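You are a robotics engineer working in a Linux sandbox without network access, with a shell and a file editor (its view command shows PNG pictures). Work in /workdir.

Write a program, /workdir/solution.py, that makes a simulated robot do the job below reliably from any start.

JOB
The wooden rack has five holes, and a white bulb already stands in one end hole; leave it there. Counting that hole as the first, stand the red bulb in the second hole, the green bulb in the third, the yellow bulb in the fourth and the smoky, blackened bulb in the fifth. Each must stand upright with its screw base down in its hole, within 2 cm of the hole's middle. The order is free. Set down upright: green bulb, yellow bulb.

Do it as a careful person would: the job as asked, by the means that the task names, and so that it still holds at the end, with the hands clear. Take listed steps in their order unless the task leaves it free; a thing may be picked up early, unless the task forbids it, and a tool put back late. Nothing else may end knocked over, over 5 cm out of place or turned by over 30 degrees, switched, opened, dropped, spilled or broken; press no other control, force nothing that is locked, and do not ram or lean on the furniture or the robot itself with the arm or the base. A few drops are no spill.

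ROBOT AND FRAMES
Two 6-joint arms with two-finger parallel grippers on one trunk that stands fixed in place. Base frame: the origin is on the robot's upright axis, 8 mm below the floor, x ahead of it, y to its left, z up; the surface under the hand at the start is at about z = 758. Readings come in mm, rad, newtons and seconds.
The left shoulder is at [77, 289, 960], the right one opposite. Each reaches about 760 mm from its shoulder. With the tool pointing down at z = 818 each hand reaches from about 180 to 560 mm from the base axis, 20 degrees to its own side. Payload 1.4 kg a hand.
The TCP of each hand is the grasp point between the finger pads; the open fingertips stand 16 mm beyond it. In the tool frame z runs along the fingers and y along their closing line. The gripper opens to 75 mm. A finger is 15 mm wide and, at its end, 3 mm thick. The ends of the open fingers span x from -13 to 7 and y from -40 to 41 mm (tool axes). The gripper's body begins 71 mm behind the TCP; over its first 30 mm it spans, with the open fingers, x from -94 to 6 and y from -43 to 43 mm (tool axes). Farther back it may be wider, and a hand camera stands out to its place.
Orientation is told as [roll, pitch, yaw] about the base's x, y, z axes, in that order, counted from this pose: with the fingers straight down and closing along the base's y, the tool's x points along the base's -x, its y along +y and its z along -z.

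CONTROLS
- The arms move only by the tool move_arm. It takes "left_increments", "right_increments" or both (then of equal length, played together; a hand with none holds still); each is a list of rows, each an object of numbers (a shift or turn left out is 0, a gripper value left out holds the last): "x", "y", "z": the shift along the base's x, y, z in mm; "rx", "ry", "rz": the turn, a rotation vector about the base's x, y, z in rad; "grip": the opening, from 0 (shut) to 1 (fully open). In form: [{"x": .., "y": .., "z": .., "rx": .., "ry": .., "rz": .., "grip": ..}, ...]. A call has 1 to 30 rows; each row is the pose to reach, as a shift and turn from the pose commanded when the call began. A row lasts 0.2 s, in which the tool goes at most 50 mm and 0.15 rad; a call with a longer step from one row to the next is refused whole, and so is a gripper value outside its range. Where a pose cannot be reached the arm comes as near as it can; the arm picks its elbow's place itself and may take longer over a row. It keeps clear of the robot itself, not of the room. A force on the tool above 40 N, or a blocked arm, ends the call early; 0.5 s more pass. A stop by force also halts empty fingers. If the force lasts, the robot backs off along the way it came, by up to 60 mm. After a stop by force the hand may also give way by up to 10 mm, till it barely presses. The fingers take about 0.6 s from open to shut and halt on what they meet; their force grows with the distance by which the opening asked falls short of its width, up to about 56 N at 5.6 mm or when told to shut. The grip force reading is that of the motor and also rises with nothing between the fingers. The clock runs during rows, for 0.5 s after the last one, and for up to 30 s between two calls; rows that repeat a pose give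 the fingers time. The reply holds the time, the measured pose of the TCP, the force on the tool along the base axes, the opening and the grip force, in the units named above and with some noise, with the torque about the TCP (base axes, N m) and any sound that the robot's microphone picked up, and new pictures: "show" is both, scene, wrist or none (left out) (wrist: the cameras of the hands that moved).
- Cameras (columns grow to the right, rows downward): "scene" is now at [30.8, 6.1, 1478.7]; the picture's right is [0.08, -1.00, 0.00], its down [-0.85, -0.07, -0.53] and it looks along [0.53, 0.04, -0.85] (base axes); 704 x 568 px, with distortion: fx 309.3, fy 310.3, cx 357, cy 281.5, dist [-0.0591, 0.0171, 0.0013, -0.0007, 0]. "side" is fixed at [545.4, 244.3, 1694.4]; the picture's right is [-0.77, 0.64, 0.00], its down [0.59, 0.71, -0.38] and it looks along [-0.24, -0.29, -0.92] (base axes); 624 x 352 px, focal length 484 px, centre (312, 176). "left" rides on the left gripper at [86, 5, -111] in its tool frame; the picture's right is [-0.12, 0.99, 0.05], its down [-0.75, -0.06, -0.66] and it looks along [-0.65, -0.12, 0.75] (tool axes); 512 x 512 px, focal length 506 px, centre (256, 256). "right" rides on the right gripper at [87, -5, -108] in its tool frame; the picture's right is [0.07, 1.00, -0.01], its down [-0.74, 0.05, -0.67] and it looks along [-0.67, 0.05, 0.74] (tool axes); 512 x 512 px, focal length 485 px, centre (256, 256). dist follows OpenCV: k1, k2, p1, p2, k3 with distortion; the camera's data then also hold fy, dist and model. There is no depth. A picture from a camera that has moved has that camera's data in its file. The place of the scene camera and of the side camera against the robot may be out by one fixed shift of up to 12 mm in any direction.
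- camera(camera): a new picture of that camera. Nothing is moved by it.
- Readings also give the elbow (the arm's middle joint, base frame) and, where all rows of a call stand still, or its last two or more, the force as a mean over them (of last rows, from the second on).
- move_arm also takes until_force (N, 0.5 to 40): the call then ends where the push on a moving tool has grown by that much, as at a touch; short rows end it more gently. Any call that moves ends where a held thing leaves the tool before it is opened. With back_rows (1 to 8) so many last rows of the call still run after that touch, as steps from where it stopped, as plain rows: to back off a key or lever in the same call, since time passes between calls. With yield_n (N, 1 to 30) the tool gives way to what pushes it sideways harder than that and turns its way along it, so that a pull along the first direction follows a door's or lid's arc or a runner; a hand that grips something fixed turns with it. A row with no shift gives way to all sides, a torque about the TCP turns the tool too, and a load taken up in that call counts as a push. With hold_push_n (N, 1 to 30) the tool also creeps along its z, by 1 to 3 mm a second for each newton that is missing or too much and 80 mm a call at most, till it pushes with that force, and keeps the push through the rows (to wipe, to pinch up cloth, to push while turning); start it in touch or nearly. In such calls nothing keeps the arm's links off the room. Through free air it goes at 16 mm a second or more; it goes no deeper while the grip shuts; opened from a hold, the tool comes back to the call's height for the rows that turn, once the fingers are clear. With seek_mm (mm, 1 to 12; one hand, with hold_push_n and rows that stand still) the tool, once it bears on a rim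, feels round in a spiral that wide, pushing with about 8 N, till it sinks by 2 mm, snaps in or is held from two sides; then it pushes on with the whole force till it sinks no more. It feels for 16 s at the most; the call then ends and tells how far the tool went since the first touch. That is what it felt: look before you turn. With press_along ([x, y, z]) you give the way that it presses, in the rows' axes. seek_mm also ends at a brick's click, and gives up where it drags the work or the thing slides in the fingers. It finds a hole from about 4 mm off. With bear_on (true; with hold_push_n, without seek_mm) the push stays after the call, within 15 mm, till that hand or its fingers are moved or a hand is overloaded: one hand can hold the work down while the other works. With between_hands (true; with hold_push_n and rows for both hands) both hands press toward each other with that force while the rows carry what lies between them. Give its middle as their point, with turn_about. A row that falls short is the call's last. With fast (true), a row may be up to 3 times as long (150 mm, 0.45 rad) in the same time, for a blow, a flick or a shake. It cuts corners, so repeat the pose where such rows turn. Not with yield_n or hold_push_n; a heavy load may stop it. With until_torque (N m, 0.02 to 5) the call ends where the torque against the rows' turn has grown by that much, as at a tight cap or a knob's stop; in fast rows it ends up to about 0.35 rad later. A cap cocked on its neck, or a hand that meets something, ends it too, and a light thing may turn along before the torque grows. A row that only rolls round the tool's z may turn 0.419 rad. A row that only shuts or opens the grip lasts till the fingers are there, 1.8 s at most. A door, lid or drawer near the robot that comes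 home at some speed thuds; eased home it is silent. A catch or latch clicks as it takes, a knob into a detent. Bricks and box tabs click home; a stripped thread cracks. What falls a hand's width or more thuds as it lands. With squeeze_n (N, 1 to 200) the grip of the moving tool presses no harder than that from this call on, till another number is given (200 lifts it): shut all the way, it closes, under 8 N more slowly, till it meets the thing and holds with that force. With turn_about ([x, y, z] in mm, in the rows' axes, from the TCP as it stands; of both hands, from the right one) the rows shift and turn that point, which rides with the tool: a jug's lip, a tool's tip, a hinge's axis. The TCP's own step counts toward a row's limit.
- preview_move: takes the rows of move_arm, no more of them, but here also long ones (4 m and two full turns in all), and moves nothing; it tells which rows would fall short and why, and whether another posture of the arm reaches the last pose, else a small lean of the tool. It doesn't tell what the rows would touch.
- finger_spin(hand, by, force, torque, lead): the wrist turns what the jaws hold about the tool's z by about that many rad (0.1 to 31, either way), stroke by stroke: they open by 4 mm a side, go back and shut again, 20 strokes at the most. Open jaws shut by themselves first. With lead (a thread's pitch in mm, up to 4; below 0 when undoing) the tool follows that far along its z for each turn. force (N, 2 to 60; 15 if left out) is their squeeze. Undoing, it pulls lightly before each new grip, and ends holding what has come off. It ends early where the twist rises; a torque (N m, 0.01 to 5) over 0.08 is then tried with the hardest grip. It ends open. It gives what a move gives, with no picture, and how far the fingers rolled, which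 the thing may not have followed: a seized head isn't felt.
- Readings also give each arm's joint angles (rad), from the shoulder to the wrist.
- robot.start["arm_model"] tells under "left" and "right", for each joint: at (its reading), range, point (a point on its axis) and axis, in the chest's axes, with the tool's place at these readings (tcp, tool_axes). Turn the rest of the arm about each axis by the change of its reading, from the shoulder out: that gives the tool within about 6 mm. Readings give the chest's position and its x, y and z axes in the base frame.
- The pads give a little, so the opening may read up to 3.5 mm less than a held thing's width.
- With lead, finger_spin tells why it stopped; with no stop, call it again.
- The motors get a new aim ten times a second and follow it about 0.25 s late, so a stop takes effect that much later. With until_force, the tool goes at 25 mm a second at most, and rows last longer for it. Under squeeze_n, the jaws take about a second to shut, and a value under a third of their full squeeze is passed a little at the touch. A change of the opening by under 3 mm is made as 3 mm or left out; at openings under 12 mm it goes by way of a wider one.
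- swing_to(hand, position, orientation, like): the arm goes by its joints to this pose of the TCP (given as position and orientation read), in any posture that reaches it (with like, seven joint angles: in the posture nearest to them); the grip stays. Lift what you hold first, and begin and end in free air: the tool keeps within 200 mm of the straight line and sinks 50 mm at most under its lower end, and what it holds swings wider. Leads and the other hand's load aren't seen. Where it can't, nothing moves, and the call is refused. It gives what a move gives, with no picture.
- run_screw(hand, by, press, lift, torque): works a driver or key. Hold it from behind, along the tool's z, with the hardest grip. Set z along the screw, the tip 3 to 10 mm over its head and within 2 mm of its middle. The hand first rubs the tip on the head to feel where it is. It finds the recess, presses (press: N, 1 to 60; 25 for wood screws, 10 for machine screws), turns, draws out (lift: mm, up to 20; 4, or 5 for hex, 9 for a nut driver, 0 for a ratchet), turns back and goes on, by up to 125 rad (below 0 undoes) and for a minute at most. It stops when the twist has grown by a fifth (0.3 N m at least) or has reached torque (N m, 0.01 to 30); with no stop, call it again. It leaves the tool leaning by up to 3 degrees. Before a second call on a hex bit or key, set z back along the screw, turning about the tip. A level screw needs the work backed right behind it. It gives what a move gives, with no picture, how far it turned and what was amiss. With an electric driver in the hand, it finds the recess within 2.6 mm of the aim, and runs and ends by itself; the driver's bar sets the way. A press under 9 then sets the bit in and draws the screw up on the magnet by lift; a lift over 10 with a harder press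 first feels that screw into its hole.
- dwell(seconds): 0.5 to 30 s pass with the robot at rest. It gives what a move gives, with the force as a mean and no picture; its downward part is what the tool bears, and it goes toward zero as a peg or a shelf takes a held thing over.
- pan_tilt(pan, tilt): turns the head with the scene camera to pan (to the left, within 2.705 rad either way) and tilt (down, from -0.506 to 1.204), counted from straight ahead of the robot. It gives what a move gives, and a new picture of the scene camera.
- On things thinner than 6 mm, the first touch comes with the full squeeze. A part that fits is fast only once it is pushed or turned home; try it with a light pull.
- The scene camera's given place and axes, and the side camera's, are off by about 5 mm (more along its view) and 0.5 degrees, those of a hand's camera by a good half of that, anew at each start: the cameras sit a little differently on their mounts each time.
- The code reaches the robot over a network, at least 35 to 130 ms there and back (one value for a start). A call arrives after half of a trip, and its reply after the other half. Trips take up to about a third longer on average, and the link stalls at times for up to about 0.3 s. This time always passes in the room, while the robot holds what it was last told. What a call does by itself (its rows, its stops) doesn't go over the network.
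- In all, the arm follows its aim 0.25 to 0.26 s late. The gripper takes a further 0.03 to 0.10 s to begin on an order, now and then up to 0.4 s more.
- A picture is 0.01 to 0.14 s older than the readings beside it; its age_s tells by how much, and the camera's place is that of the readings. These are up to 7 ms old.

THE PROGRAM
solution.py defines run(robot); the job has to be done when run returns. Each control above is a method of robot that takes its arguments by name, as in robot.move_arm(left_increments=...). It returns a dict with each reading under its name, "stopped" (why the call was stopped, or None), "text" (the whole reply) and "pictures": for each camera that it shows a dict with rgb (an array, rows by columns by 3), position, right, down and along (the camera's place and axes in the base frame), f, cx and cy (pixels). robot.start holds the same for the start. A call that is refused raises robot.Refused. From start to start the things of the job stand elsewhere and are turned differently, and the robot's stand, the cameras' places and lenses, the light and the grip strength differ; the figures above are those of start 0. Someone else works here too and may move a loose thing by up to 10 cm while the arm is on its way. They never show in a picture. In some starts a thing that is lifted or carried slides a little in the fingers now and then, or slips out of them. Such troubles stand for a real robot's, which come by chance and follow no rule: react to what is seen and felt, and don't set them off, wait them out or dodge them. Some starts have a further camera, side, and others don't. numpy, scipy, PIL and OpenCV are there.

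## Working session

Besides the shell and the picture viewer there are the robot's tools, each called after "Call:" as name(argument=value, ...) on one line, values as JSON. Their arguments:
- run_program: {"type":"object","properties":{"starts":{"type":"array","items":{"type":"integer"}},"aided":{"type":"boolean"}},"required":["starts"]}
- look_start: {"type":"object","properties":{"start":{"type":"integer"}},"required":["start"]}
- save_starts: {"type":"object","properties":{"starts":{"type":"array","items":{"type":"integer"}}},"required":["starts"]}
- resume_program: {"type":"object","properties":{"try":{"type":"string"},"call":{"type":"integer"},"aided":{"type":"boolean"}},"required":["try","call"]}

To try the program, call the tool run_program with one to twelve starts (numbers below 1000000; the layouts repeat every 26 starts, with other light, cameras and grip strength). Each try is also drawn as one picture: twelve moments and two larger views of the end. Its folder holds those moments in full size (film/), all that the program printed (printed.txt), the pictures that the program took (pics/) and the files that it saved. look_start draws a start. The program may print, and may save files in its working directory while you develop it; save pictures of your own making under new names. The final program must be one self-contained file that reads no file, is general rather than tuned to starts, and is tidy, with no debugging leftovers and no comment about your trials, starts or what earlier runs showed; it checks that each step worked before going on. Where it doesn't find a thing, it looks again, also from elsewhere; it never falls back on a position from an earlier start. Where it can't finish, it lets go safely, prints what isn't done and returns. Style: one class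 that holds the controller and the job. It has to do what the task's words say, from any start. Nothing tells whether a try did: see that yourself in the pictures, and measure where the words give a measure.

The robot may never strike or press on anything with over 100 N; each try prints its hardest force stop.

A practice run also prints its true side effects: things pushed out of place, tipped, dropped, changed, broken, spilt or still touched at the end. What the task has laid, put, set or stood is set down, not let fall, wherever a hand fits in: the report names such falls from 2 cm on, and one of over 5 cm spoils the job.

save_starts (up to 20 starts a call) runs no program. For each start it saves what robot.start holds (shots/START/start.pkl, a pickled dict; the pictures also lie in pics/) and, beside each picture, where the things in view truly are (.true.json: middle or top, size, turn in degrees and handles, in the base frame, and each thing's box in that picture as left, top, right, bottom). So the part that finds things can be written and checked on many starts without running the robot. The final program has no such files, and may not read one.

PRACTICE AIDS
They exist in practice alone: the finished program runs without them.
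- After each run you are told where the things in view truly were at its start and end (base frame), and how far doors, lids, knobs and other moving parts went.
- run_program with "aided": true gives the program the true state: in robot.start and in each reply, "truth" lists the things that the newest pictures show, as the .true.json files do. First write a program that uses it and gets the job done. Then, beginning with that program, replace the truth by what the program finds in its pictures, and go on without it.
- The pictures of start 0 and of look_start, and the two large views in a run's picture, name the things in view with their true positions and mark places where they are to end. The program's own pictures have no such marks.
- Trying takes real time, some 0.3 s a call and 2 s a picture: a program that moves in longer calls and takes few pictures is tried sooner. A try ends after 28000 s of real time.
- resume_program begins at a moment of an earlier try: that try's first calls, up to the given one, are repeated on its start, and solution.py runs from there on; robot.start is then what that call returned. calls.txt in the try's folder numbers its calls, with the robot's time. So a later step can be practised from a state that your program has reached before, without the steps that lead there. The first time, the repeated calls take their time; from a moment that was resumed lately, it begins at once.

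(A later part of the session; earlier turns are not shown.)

```bash
cd /workdir/dev; cat src/a_const.py src/b_geo.py
```

```text
"""Stand four loose bulbs in their holes of the rack.

Lengths are in mm and angles in rad, in the base frame. The head camera finds
the things. Each arm then calibrates itself on the rack's holes, and its hand
camera guides every grip and every insertion by fitting outlines to edges.
"""
import itertools
from types import SimpleNamespace as Record

import cv2
import numpy as np
from scipy.optimize import least_squares
from scipy.spatial.transform import Rotation

# The job: holes are counted from 0, which holds the white bulb.
HOLE_OF = {"red": 1, "green": 2, "yellow": 3, "smoky": 4}
HUES = {"red": (0, 20), "green": (140, 35), "yellow": (48, 16)}  # degrees

# A bulb, measured along its axis from the globe's centre.
GLOBE = 29.4
NECK = np.array([[18, 24.0], [21, 22.6], [24, 21.0], [27, 19.4], [30, 18.0],
                 [33, 16.9], [36, 16.0], [39, 15.1], [42, 14.3], [46, 13.5]])
SCREW = 12.9
COLLAR, LAST_THREAD, FOOT = 49.5, 66.8, 74.5
BALLS = np.array([[0, GLOBE], [25, 20], [45, 15], [62, 16]])  # that enclose it

# The rack. Its frame lies in the middle of its top, x towards the last hole.
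RACK_LENGTH, RACK_WIDTH, RACK_HEIGHT = 340.0, 70.0, 30.0
HOLE_RADIUS, HOLE_DEPTH, HOLE_PITCH = 14.5, 22.0, 68.0
HOLES = np.outer(np.arange(-2, 3), [HOLE_PITCH, 0, 0])
SEAT = FOOT - HOLE_DEPTH

# The robot and the part of the bench that is searched.
SIDE = {"left": 1, "right": -1}
UP = np.array([0.0, 0.0, 1.0])
TOOL_DOWN = np.diag([-1.0, 1.0, -1.0])
OPEN = 75.0
BENCH_X, BENCH_Y, BENCH_Z = (210, 760), (-560, 560), 755.0
JOINT_ERROR = np.radians([1.2, 1.5, 0, 1.8, 4, 2.5, 3])
JOINT_STICTION = np.array([9, 22, 0, -24, 14, 10, 12]) * 1e-3
SHOULDER = np.eye(7)[1]
SHAKE = np.linspace(1, 0, 10) * (-1) ** np.arange(10)
# Cross-sections of a finger: z, least x, most x, thickness (tool axes).
FINGER = np.array([[-65, -62, 12, 24], [-33, -40, 8, 14], [-14, -24, 6, 8],
                   [9, -5, 7, 4], [16, 0, 7, 3]], float)

# How the job is done.
GRIP = np.array([-3.0, 0.0, -5.0])  # where the globe's centre is held (tool axes)
SQUEEZE = 30.0
STANDOFF = 55.0  # along the tool, before a grip and after a release
TRAVEL_HEIGHT = 185.0  # of an empty hand over the bench
HOVER = 22.0  # of a carried bulb's foot over the rack's top
CARRY_HEIGHT = RACK_HEIGHT + HOVER + FOOT
SUNK = HOLE_DEPTH - 7  # a foot that is this deep is in its hole
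PARKED = np.array([250.0, 470.0, 1020.0])
MOST_TRIES = 8

# Pan and tilt of the head; tilt, yaw and distance of a hand that looks at something.
HEAD_VIEWS = [(0.0, 1.0), (0.45, 0.9), (-0.45, 0.9), (0.0, 0.75)]
CALIBRATION_VIEWS = [(0.1, 0, 380), (0.45, 0.5, 300), (0.15, 1.5, 330), (0.5, 1.3, 260)]
INSPECTION_VIEWS = [(0.0, 0, 290), (0.0, 0.6, 260), (0.2, -0.4, 320), (0.0, 1.2, 290)]


def unit(v):
    return v / np.maximum(np.linalg.norm(v, axis=-1, keepdims=True), 1e-9)


def norm(v):
    return np.linalg.norm(v, axis=-1)


def dot(a, b):
    return np.sum(a * b, axis=-1, keepdims=True)


def turn(vectors):
    """Rotation matrices for any array of rotation vectors."""
    matrices = Rotation.from_rotvec(np.reshape(vectors, (-1, 3))).as_matrix()
    return matrices.reshape(np.shape(vectors) + (3,))


def turn_between(start, end):
    return Rotation.from_matrix(end @ start.T).as_rotvec()


def level(angle):
    """Horizontal unit vectors at these bearings."""
    angle = np.asarray(angle, float)
    return np.stack([np.cos(angle), np.sin(angle), 0 * angle], axis=-1)


def grid(*axes):
    return np.stack(np.meshgrid(*axes, indexing="ij"), -1).reshape(-1, len(axes))


def best_apart(points, scores, spacing, count):
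    """Indices of the best scores whose points keep a spacing from each other."""
    scores, found = np.array(scores, float), []
    while len(found) < count and np.isfinite(scores.max()):
        found.append(int(scores.argmax()))
        scores[norm(points - points[found[-1]]) < spacing] = -np.inf
    return found


def finger_points(gap, side, heights):
    """Corners and mid-points of a finger's cross-sections, in the tool frame."""
    points = []
    for z in heights:
        low, high, thick = (np.interp(z, FINGER[:, 0], FINGER[:, i]) for i in (1, 2, 3))
        points += [[x, side * (gap / 2 + y), z]
                   for x in (low, (low + high) / 2, high) for y in (0, thick)]
    return np.array(points)


# Pictures ------------------------------------------------------------------

def make_view(picture):
    """A picture with its camera's data, in brightness and two colour contrasts."""
    rgb = np.asarray(picture["rgb"], np.float32)
    red, green, blue = cv2.split(rgb)
    tone = cv2.merge([cv2.GaussianBlur(0.3 * red + 0.59 * green + 0.11 * blue, (0, 0), 0.7),
                      cv2.GaussianBlur(1.2 * (red - green), (0, 0), 1.0),
                      cv2.GaussianBlur(1.2 * ((red + green) / 2 - blue), (0, 0), 1.0)])
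    return Record(
        rgb=rgb, tone=tone, clear=np.ones(rgb.shape[:2], np.float32), fields={},
        eye=np.array(picture["position"], float),
        axes=np.column_stack([picture["right"], picture["down"], picture["along"]]),
        focal=np.array([picture["f"], picture.get("fy", picture["f"])]),
        middle=np.array([picture["cx"], picture["cy"]]) - 0.5, dist=picture.get("dist"))


def distortion(view, xy):
    if view.dist is None:
        return 0.0
    k1, k2, p1, p2, k3 = view.dist
    r2, tangential = dot(xy, xy), np.array([p2, p1])
    return xy * (r2 * (k1 + r2 * (k2 + r2 * k3)) + 2 * dot(xy, tangential)) + r2 * tangential


def project(view, points):
    local = (points - view.eye) @ view.axes
    xy = np.clip(local[..., :2] / np.maximum(local[..., 2:], 1.0), -5, 5)
    return (xy + distortion(view, xy)) * view.focal + view.middle


def rays(view, pixels):
    seen = xy = (np.asarray(pixels, float) - view.middle) / view.focal
    for _ in range(6):
        xy = seen - distortion(view, xy)
    return unit(np.concatenate([xy, np.ones_like(xy[..., :1])], -1) @ view.axes.T)


def at_height(view, directions, z):
    """Where lines of sight meet a horizontal plane."""
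    return view.eye + directions * (z - view.eye[2]) / directions[..., 2:]


def sample(image, pixels):
    """Interpolated values of an image at any array of pixels; 0 outside it."""
    flat = np.asarray(pixels, np.float32).reshape(-1, 2)
    padded = np.pad(flat, ((0, -len(flat) % 1024), (0, 0))).reshape(-1, 1024, 2)
    values = cv2.remap(image, padded, None, cv2.INTER_LINEAR)
    values = values.reshape(-1, *image.shape[2:])[:len(flat)]
    return values.reshape(np.shape(pixels)[:-1] + image.shape[2:])


def hide(view, points, margin):
    """The view with the convex hull of these points left out."""
    hull = cv2.convexHull(np.round(project(view, points)).astype(np.int32))
    clear = view.clear.copy()
    cv2.fillConvexPoly(clear, hull, 0)
    cv2.polylines(clear, [hull], True, 0, 2 * margin + 1)
    return Record(**{**vars(view), "clear": clear})


def edge_field(view, blur):
    """Edge directions as doubled angles; an edge that stands out has a length near 1."""
    if blur not in view.fields:
        tone = cv2.GaussianBlur(view.tone, (0, 0), blur)
        gx, gy = cv2.Sobel(tone, -1, 1, 0, scale=1 / 8), cv2.Sobel(tone, -1, 0, 1, scale=1 / 8)
        xx, yy, xy = (gx * gx).sum(2), (gy * gy).sum(2), (gx * gy).sum(2)
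        strength = (0.55 * (xx + yy) + 2 * cv2.GaussianBlur(xx + yy, (0, 0), 3 * blur + 2)
                    + 2 * np.percentile(xx + yy, 30) + 0.1)
        view.fields[blur] = cv2.merge([(xx - yy) / strength, 2 * xy / strength])
    return view.fields[blur]


def colour_mask(view, name):
    hue, saturation, value = cv2.split(
        cv2.cvtColor(cv2.GaussianBlur(view.rgb, (0, 0), 0.8) / 255, cv2.COLOR_RGB2HSV))
    if name == "white":
        return ((saturation < 0.3) & (value > 0.5)).astype(np.float32)
    middle, width = HUES[name]
    near = np.abs((hue - middle + 180) % 360 - 180) < width
    return (near & (saturation > (0.35 if name == "green" else 0.55))
            & (value > 0.15)).astype(np.float32)


# Outlines ------------------------------------------------------------------
# An outline holds points on a thing's edges, their tangents, whether each is
# seen and the part that it belongs to. Leading axes count candidate poses.

def joined(**parts):
    shapes = [points.shape for points, _, _ in parts.values()]
    return Record(
        points=np.concatenate([p[0] for p in parts.values()], -2),
        tangents=np.concatenate([np.broadcast_to(p[1], s)
                                 for p, s in zip(parts.values(), shapes)], -2),
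        seen=np.concatenate([np.broadcast_to(p[2], s[:-1] + (1,))[..., 0]
                             for p, s in zip(parts.values(), shapes)], -1),
        part=np.repeat(list(parts), [s[-2] for s in shapes]))


def globe_rim(eye, centre, count):
    """Points and tangents of a globe's silhouette."""
    centre = centre[..., None, :]
    towards = unit(eye - centre)
    sine = GLOBE / norm(eye - centre)[..., None]
    first = unit(np.cross(towards, [0.6, 0.8, 0.0]))
    angle = np.linspace(0, 2 * np.pi, count, endpoint=False)[:, None]
    out = np.cos(angle) * first + np.sin(angle) * np.cross(towards, first)
    return (centre + GLOBE * (sine * towards + np.sqrt(np.abs(1 - sine ** 2)) * out),
            np.cross(towards, out))


def globe_outline(eye, centre, count=28):
    return joined(globe=(*globe_rim(eye, centre, count), True))


def bulb_outline(eye, centre, axis, clear_glass, count=64):
    """The outline of a bulb; axis points from the globe's centre to the foot."""
    rim, rim_tangents = globe_rim(eye, centre, count)
    centre, axis = centre[..., None, :], np.broadcast_to(axis, centre.shape)[..., None, :]
    along = dot(eye - centre, axis)
    near = unit(eye - centre - along * axis + 1e-6)
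    across, side = np.maximum(dot(eye - centre, near), 1e-3), np.cross(axis, near)

    def surface(height, radius, angle):
        out = np.cos(angle) * near + np.sin(angle) * side
        points = centre + height * axis + radius * out
        beside_globe = norm(np.cross(unit(points - eye), centre - eye))[..., None] > GLOBE + 1
        return points, out, beside_globe

    def flanks(height, radius, slope, through_glass):
        height, radius, slope = (np.tile(v + 0 * height, 2)[:, None]
                                 for v in (height, radius, slope))
        cosine = (radius + slope * (along - height)) / across
        sign = np.repeat([1, -1], len(height) // 2)[:, None]
        points, out, free = surface(height, radius, sign * np.arccos(np.clip(cosine, -1, 1)))
        return (points, unit(np.cross(out - slope * axis, eye - points)),
                (np.abs(cosine) < 0.9) & (free | through_glass))

    def ring(height, spread, number):
        points, out, free = surface(height, SCREW, np.linspace(-spread, spread, number)[:, None])
        return points, np.cross(axis, out), (free | clear_glass) & (along < height)

    return joined(
        globe=(rim, rim_tangents, dot(rim - centre, axis) < 13),
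        neck=flanks(NECK[:, 0], NECK[:, 1], np.gradient(NECK[:, 1], NECK[:, 0]), False),
        screw=flanks(np.linspace(COLLAR + 3, LAST_THREAD - 1, count // 10), SCREW, 0, clear_glass),
        end=ring(LAST_THREAD, 1.3, count // 4),
        collar=ring(COLLAR, 3.0, count // 2) if clear_glass else ring(COLLAR, 1.1, count // 5))


def rack_outline(eye, centre, axes, holes, count=32):
    """The rims of these holes and the edges of the rack's top."""
    angle = np.tile(np.linspace(0, 2 * np.pi, count, endpoint=False), len(holes))
    rims = np.repeat(HOLES[list(holes)], count, 0) + HOLE_RADIUS * level(angle)
    sides = grid(np.linspace(-0.48, 0.48, count) * RACK_LENGTH,
                 [-RACK_WIDTH / 2, RACK_WIDTH / 2], [0])
    ends = grid([-RACK_LENGTH / 2, RACK_LENGTH / 2],
                np.linspace(-0.4, 0.4, count // 3) * RACK_WIDTH, [0])
    to_base = np.swapaxes(axes, -1, -2)

    def placed(points, tangents):
        return centre[..., None, :] + points @ to_base, np.atleast_2d(tangents) @ to_base, True

    return joined(hole=placed(rims, level(angle + np.pi / 2)),
                  side=placed(sides, [1.0, 0, 0]), end=placed(ends, [0, 1.0, 0]))


def in_picture(view, outline):
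    """An outline's pixels, their normals and which of them can be seen."""
    pixels = project(view, outline.points)
    along = unit(project(view, outline.points + 0.1 * outline.tangents) - pixels)
    inside = ((pixels > 4) & (pixels < np.array(view.clear.shape[::-1]) - 5)).all(-1)
    return (pixels, np.stack([-along[..., 1], along[..., 0]], -1),
            outline.seen & inside & (sample(view.clear, pixels) > 0.99))


def agreement(view, outline, blur):
    """For each point, how well an edge runs along the outline, and if it is seen."""
    pixels, normals, seen = in_picture(view, outline)
    field = sample(edge_field(view, blur), pixels)
    nx, ny = normals[..., 0], normals[..., 1]
    return (field[..., 0] * (nx * nx - ny * ny) + field[..., 1] * 2 * nx * ny) * seen, seen


def match(view, outline, blur=0.8, parts=None):
    """How well a picture shows an outline: near 1 if fully, near 0 by chance."""
    values, seen = agreement(view, outline, blur)
    used = np.isin(outline.part, parts or outline.part)
    return values[..., used].sum(-1) / np.maximum(seen[..., used].sum(-1), 0.35 * used.sum() + 1)


def nearest_edges(view, pixels, normals, reach, dark_inside):
    """The offset of the likeliest edge along each normal, and a weight for it."""
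    steps = np.arange(-reach - 1, reach + 1.01, 0.5)
    along = np.stack([normals[:, 1], -normals[:, 0]], -1)
    spots = (pixels[:, None, None] + steps[:, None, None] * normals[:, None, None]
             + np.arange(-1.5, 2)[:, None] * along[:, None, None])
    spots = np.clip(spots, 0, np.array(view.clear.shape[::-1]) - 1)
    profile = sample(view.tone, spots).mean(2)
    slope = profile[:, 2:] - profile[:, :-2]
    strength = np.where(dark_inside[:, None], np.maximum(slope[..., 0], 0), norm(slope))
    before, here, after = strength[:, :-2], strength[:, 1:-1], strength[:, 2:]
    peaks = here * ((here >= before) & (here > after))
    best = (np.sqrt(peaks) * np.exp(-(steps[2:-2] / reach) ** 2)).argmax(1)
    before, here, after, peak = (v[np.arange(len(best)), best]
                                 for v in (before, here, after, peaks))
    fine = 0.25 * (after - before) / np.maximum(2 * here - before - after, 1e-3)
    return steps[2:-2][best] + np.clip(fine, -0.25, 0.25), peak ** 2 / (peak ** 2 + 9)


def reaches_at(view, point, lengths):
    """Search ranges in pixels for these lengths at a point."""
    return np.maximum(np.round(np.array(lengths) * view.focal[0] / norm(point - view.eye)), 2)


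def blur_at(view, point, length):
    return max(round(length * view.focal[0] / norm(point - view.eye), 1), 0.8)


def fit_outline(view, outline_at, spreads, reaches):
    """Parameters that lay an outline on the edges; each has a prior of 0 +- spread."""
    spreads = np.asarray(spreads, float)
    x, probes = np.zeros(len(spreads)), np.vstack([0 * spreads, 0.01 * np.diag(spreads)])
    for reach in reaches:
        outline = outline_at(x * spreads + probes)
        pixels, normals, seen = in_picture(view, outline)
        if seen[0].sum() < 8:
            break
        pixels, normals, part = pixels[:, seen[0]], normals[0, seen[0]], outline.part[seen[0]]
        offsets, weights = nearest_edges(view, pixels[0], normals, reach, part == "hole")
        slopes = ((pixels[1:] - pixels[0]) * normals).sum(-1).T / 0.01
        step = 0 * x
        for scale in (1.0, 0.6, 0.4, 0.3, 0.25):
            robust = weights / (1 + ((offsets - slopes @ step) / (scale * reach)) ** 2) ** 2
            step = np.linalg.solve((slopes.T * robust) @ slopes + np.eye(len(x)),
                                   (slopes.T * robust) @ offsets - x)
        x = x + step
    return x * spreads


def fit_globe(view, centre):
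    """The centre of the globe that lies near this one."""
    return centre + fit_outline(view, lambda x: globe_outline(view.eye, centre + x, 64),
                                [5, 5, 5], reaches_at(view, centre, [3.5, 2, 1]))


def fit_bulb(view, expected, centre, axes):
    """The bulb with this globe and about one of these axes, laid on its edges.

    Where the globe hides the neck, the expected axis is kept.
    """
    def outline(centres, directions):
        return bulb_outline(view.eye, centres, directions, expected.name == "smoky")

    def pose(x):
        return centre + x[..., :3], unit(axis + np.cross(x[..., 3:], axis))

    values, _ = agreement(view, outline(centre + 0 * axes, axes), blur_at(view, centre, 0.7))
    axis = axes[np.argmax(values.sum(-1) - np.minimum(30 * norm(axes - expected.axis), 7))]
    centre, axis = pose(fit_outline(view, lambda x: outline(*pose(x)), [3, 3, 3] + [0.05] * 3,
                                    reaches_at(view, centre, [2, 1.3, 0.8, 0.8])))
    return Record(name=expected.name, centre=centre, axis=axis,
                  match=match(view, outline(centre, axis)))


def fit_rack(view, rack, holes, spreads, reaches):
    """The rack moved onto its edges, with its match."""
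    def pose(x):
        return rack.centre + x[..., :3], turn(x[..., 3:]) @ rack.axes

    def outline_at(x):
        return rack_outline(view.eye, *pose(x), holes)

    x = fit_outline(view, outline_at, spreads, reaches)
    centre, axes = pose(x)
    return Record(centre=centre, axes=axes, match=match(view, outline_at(x)))


def hole_tops(rack):
    return rack.centre + HOLES @ rack.axes.T


def seats(rack):
    """Where the globes' centres are when bulbs stand in the holes."""
    return hole_tops(rack) + SEAT * UP


# Finding things ------------------------------------------------------------

def disc(view, centres, radii, count=12):
    """Pixels on rings of these radii (mm) round points."""
    rings = np.multiply.outer(radii, level(np.arange(count) * 2 * np.pi / count)[:, :2])
    scale = view.focal[0] / ((centres - view.eye) @ view.axes[:, 2])
    return project(view, centres)[..., None, :] + scale[..., None, None] * rings.reshape(-1, 2)


def smokiness(view, inside, around):
    """How much discs look like smoky glass: evenly grey, with a patch of soot."""
    glass, ground = sample(view.tone, inside), sample(view.tone, around)
    light = np.median(ground[..., 0], 1) + 10
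    tint = np.median(glass[..., 1:], 1)
    soot = 1 - np.percentile(glass[..., 0], 4, 1) / (np.percentile(ground[..., 0], 20, 1) + 1)
    greyer = (np.percentile(ground[..., 2], 30, 1) - tint[:, 1]) / light
    mottled = norm(glass[..., 1:] - tint[:, None]).mean(1) / light
    contrast = np.abs(np.log((np.percentile(glass[..., 0], 70, 1) + 10) / light))
    return (np.clip(2 * soot - 0.3, -0.3, 0.7) + np.clip(2.5 * greyer, 0, 0.4) - 3 * np.maximum(mottled - 0.05, 0)
            - np.clip(contrast - 0.3, 0, 0.3) - np.maximum(norm(tint) / light - 0.2, 0))


def find_globes(view, spots):
    """For each loose bulb, the spots that look like its globe, the likeliest first."""
    roundness = match(view, globe_outline(view.eye, spots), blur_at(view, spots.mean(0), 1.1))
    roundest = np.argsort(roundness)[-4000:]
    roundest = roundest[best_apart(spots[roundest], roundness[roundest], 9, 400)]
    spots, roundness = spots[roundest], roundness[roundest]
    inside, around = disc(view, spots, [6, 12, 18, 24]), disc(view, spots, [37, 42])

    def share(mask, pixels):
        return (sample(mask * view.clear, pixels).mean(1)
                / np.maximum(sample(view.clear, pixels).mean(1), 0.4))

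    scores, coloured = {}, 0
    for name in HUES:
        mask = colour_mask(view, name)
        filled = share(mask, inside)
        coloured = coloured + filled
        scores[name] = np.where(filled > 0.5, roundness + filled - share(mask, around), 0)
    # From close by, the rim of the smoky glass tells more than its shade.
    far = np.minimum(0.55 * norm(spots - view.eye) / view.focal[0], 1)
    scores["smoky"] = 1.5 * roundness + far * smokiness(view, inside, around) + 0.6 * (1 - far) - coloured
    return {name: [spots[i] for i in best_apart(spots, score, 20, 5) if score[i] > 0.5]
            for name, score in scores.items()}


def find_dark_spots(view, height):
    """Places at this height that look like an empty hole."""
    spots = grid(np.arange(*BENCH_X, 2.0), np.arange(*BENCH_Y, 2.0), [height])
    light = np.ascontiguousarray(view.tone[..., 0])
    ring = level(np.arange(8) * np.pi / 4)
    inner, *outers = (sample(light, project(view, spots[:, None] + size * HOLE_RADIUS * ring))
                      for size in (0.6, 1.35, 1.7))
    contrast = np.max([(outer.min(1) - inner.max(1)) / (outer.mean(1) + 10) * weight
                       for outer, weight in zip(outers, (1, 0.6))], 0)
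    return [spots[i] for i in best_apart(spots, contrast, 25, 10) if contrast[i] > 0.1]


def find_rack(view, bench, globes, height_spread):
    """The rack, from pairs of holes or seated globes; None if it is not seen."""
    marks = find_dark_spots(view, bench + RACK_HEIGHT)
    marks += [at_height(view, spot - view.eye, bench + RACK_HEIGHT + SEAT) - SEAT * UP
              for name in HUES for spot in globes[name][:2]]
    white, best, best_score = colour_mask(view, "white"), None, 0.9
    for first, second in itertools.permutations(marks, 2):
        steps = int(round(norm(second - first) / HOLE_PITCH))
        if not 1 <= steps <= 3 or abs(norm(second - first) / steps - HOLE_PITCH) > 6:
            continue
        along = unit(second - first)
        for index in range(1, 5 - steps):
            centre = (first + second) / 2 - along * (index + steps / 2 - 2) * HOLE_PITCH
            rack = Record(centre=centre, axes=np.column_stack([along, np.cross(UP, along), UP]))
            whiteness = sample(white, disc(view, seats(rack)[0], [8, 18])).mean()
            if whiteness < 0.3:
                continue
            empty = [i for i in range(1, 5) if hole_match(view, rack, [i]) > 0.4]
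            rack = fit_rack(view, rack, empty, [15, 15, height_spread, 1e-3, 1e-3, 0.05], (3, 2, 2))
            shown = np.maximum([hole_match(view, rack, [i]) for i in range(5)],
                               seat_matches(view, rack))
            score = rack.match + shown.mean() + 0.3 * whiteness
            if score > best_score:
                best, best_score = rack, score
    return best


def hole_match(view, rack, holes):
    return match(view, rack_outline(view.eye, rack.centre, rack.axes, holes), parts=["hole"])


def seat_matches(view, rack):
    """For each hole, how well the picture shows a globe over it."""
    shifts = np.arange(-4, 4.1)
    spots = seats(rack)[:, None] + grid(shifts, shifts, [0])
    return match(view, globe_outline(view.eye, spots, 48)).max(1)


def find_seated(view, rack):
    """The hole of each bulb that stands in the rack."""
    seated = {"white": 0}
    for index in 1 + np.flatnonzero(seat_matches(view, rack)[1:] > 0.2):
        glass = disc(view, seats(rack)[index], [6, 12, 18, 24])
        colours = [name for name in HUES if sample(colour_mask(view, name), glass).mean() > 0.3]
        seated[colours[0] if colours else "smoky"] = index
    return seated
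```

```bash
cd /workdir/dev; cat src/c_arm.py
```

```text
def sight_rack(view, rack, holes, most_turn):
    """The rack as a hand camera sees it, whose own pose may be far out."""
    tops, best, best_score = hole_tops(rack) - view.eye, None, 0
    pairs = itertools.permutations(find_dark_spots(view, rack.centre[2]), 2)
    for spots, indices in itertools.product(pairs, itertools.combinations(holes, 2)):
        seen, known = unit(np.array(spots) - view.eye), tops[list(indices)]
        rotation = Rotation.align_vectors(seen, unit(known))[0]
        ratio = norm(unit(known[0]) - unit(known[1])) / norm(seen[0] - seen[1])
        if rotation.magnitude() > most_turn or not 0.8 < ratio < 1.25:
            continue
        offset = rack.centre - view.eye + (ratio - 1) * known.mean(0)
        guess = Record(centre=view.eye + rotation.apply(offset),
                       axes=rotation.as_matrix() @ rack.axes)
        found = fit_rack(view, guess, holes, [8, 8, 8, 0.04, 0.04, 0.04], (10, 6, 4, 3))
        score = agreement(view, rack_outline(view.eye, found.centre, found.axes, holes), 0.8)[0].sum()
        if found.match > 0.55 and score > best_score:
            best, best_score = found, score
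    return best


# Arms ----------------------------------------------------------------------
# A pose is a pair of the TCP's position and the tool's axes (as columns).

def turned(matrices, vectors):
    return (matrices @ np.asarray(vectors, float)[..., None])[..., 0]


def angle_about(axis, start, end):
    return np.arctan2(dot(axis, np.cross(start, end)),
                      dot(start, end) - dot(axis, start) * dot(axis, end))


def read_pose(reply, hand):
    return (np.array(reply[hand + "_position"], float),
            Rotation.from_euler("xyz", reply[hand + "_orientation"]).as_matrix() @ TOOL_DOWN)


def make_arm(hand, start):
    model, chest = start["arm_model"][hand], np.array(start["chest position"])
    position, axes = read_pose(start, hand)
    camera = make_view(start["pictures"][hand])
    camera.eye, camera.axes = (camera.eye - position) @ axes, axes.T @ camera.axes
    arm = Record(
        hand=hand, camera=camera, command=(position, axes),
        at=np.array(model["at"]), limits=np.array(model["range"]) + [0.015, -0.015],
        pivots=np.array(model["point"]) + chest, hinges=unit(np.array(model["axis"])),
        tcp=np.array(model["tcp"]) + chest,
        tool=Rotation.from_matrix(np.transpose(model["tool_axes"])).as_matrix(),
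        offsets=np.zeros(7), shift=np.zeros(3), sag=np.zeros(7), calibrated=False, load=None)
    arm.limits[2] = 0
    arm.aim = inverse(arm, position, axes)[0]
    return arm


def forward(arm, joints):
    """The pose of the tool at these joint angles."""
    position, axes = arm.tcp, arm.tool
    for i in reversed(range(len(arm.at))):
        rotation = turn((joints[..., i, None] - arm.at[i]) * arm.hinges[i])
        position, axes = arm.pivots[i] + turned(rotation, position - arm.pivots[i]), rotation @ axes
    return position, axes


def inverse(arm, position, axes):
    """Joint angles for poses, and how far they keep from limits and a straight elbow."""
    base, shoulder, _, elbow, wrist, cross, flange = arm.pivots
    swing, pitch, _, _, _, wave, roll = arm.hinges
    hub = flange + roll * dot(cross - flange, roll)
    change = axes @ arm.tool.T
    aim = position + turned(change, hub - arm.tcp) - base
    swung = angle_about(swing, hub - base, aim)
    change = turn(-swung * swing) @ change
    pointing = turned(change, roll)
    waved = ((np.arcsin(np.clip(dot(pointing, pitch), -1, 1)) - np.arcsin(roll @ pitch))
             * np.sign(pitch @ np.cross(wave, roll)))
    pitched = angle_about(pitch, roll, pointing)
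    rolled = angle_about(pointing, turned(turn(pitched * pitch), wave), turned(change, wave))
    reach = (base + turned(turn(-swung * swing), aim) - shoulder
             - turned(turn(pitched * pitch), hub - wrist))
    upper, fore = elbow - shoulder, wrist - elbow
    bend = np.arccos(np.clip((dot(reach, reach) - upper @ upper - fore @ fore)
                             / (2 * norm(upper) * norm(fore)), -1, 1))
    bent = bend - angle_about(pitch, upper, fore)
    raised = angle_about(pitch, upper + turned(turn(bent * pitch), fore), reach)
    joints = arm.at + np.concatenate(
        [swung, raised, 0 * bent, bent, pitched - raised - bent, waved, rolled], -1)
    room = np.minimum(joints - arm.limits[:, 0], arm.limits[:, 1] - joints)
    room[..., 2] = bend[..., 0] - 0.25
    return joints, room.min(-1)


def read_joints(arm, reply):
    return inverse(arm, *read_pose(reply, arm.hand))[0]


def true_pose(arm, joints):
    """Where the tool really is when the joints read these angles."""
    position, axes = forward(arm, joints + arm.offsets)
    return position + arm.shift, axes


def joints_for(arm, position, axes):
    """What the joints read when the tool really has this pose."""
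    return inverse(arm, position - arm.shift, axes)[0] - arm.offsets


def joint_room(arm, position, axes):
    """How far the joints keep from their limits, both as they are and as they read."""
    as_read = forward(arm, joints_for(arm, position, axes))
    return np.minimum(inverse(arm, position - arm.shift, axes)[1], inverse(arm, *as_read)[1])


def without_gripper(camera, gap):
    """A view in the tool's frame with the fingers and their mount left out."""
    for side in (1, -1):
        camera = hide(camera, finger_points(gap, side, FINGER[:, 0]), 7)
    return hide(camera, grid([-94, 10], [-90, 90], [-64, -90]), 7)


def in_tool_frame(arm, view):
    """A hand camera's whole picture, placed in its tool's frame."""
    return Record(**{**vars(view), "eye": arm.camera.eye, "axes": arm.camera.axes,
                     "clear": np.ones_like(view.clear)})


def camera_place(camera, gap):
    """Where a hand camera really sits in the tool frame, told by the fingers' inner edges."""
    heights = np.linspace(-20, 8, 20)
    edge = np.column_stack([np.interp(heights, FINGER[:, 0], FINGER[:, 1]), 0 * heights, heights])
    places = np.outer([1, -1], gap / 2 + np.arange(-9, 9.1, 0.1))
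    edges = edge + np.multiply.outer(places, [[0, 1, 0]])
    matches = match(camera, joined(finger=(edges, unit(edge[-1] - edge[0]), True)), 1.2)
    if matches.max(1).min() < 0.4:
        return camera.eye
    plus, minus = places[[0, 1], matches.argmax(1)]
    from_edges = camera.eye - edge.mean(0) - [0, (plus + minus) / 2, 0]
    note("camera", (plus + minus) / 2, (plus - minus) / 2, matches.max(1).min())
    return edge.mean(0) + from_edges * gap / (plus - minus)


def hand_view(arm, reply):
    """A hand camera's picture, placed where the camera really is."""
    view = in_tool_frame(arm, make_view(reply["pictures"][arm.hand]))
    view = without_gripper(view, reply[arm.hand + "_finger_gap"])
    position, axes = true_pose(arm, read_joints(arm, reply))
    view.eye, view.axes = position + axes @ view.eye, axes @ view.axes
    return view


def fit_arm(arm, rack, sightings):
    """Set the joint offsets and the shift that explain how the hand saw the rack.

    A sighting holds the joints' readings and the rack's centre and axes in the
    tool's frame. Returns how far each sighting stays off, in mm.
    """
    joints, centres, frames = (np.array(column) for column in zip(*sightings))
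    spreads = np.r_[JOINT_ERROR, 12, 12, 12]

    def errors(x):
        arm.offsets, arm.shift = np.split(x * spreads, [-3])
        position, axes = forward(arm, joints + arm.offsets)
        return np.hstack([position + arm.shift + turned(axes, centres) - rack.centre,
                          200 * turn_between(rack.axes, axes @ frames)])

    return norm(errors(least_squares(lambda x: np.r_[errors(x).ravel() / 2, x], 0 * spreads).x))
```

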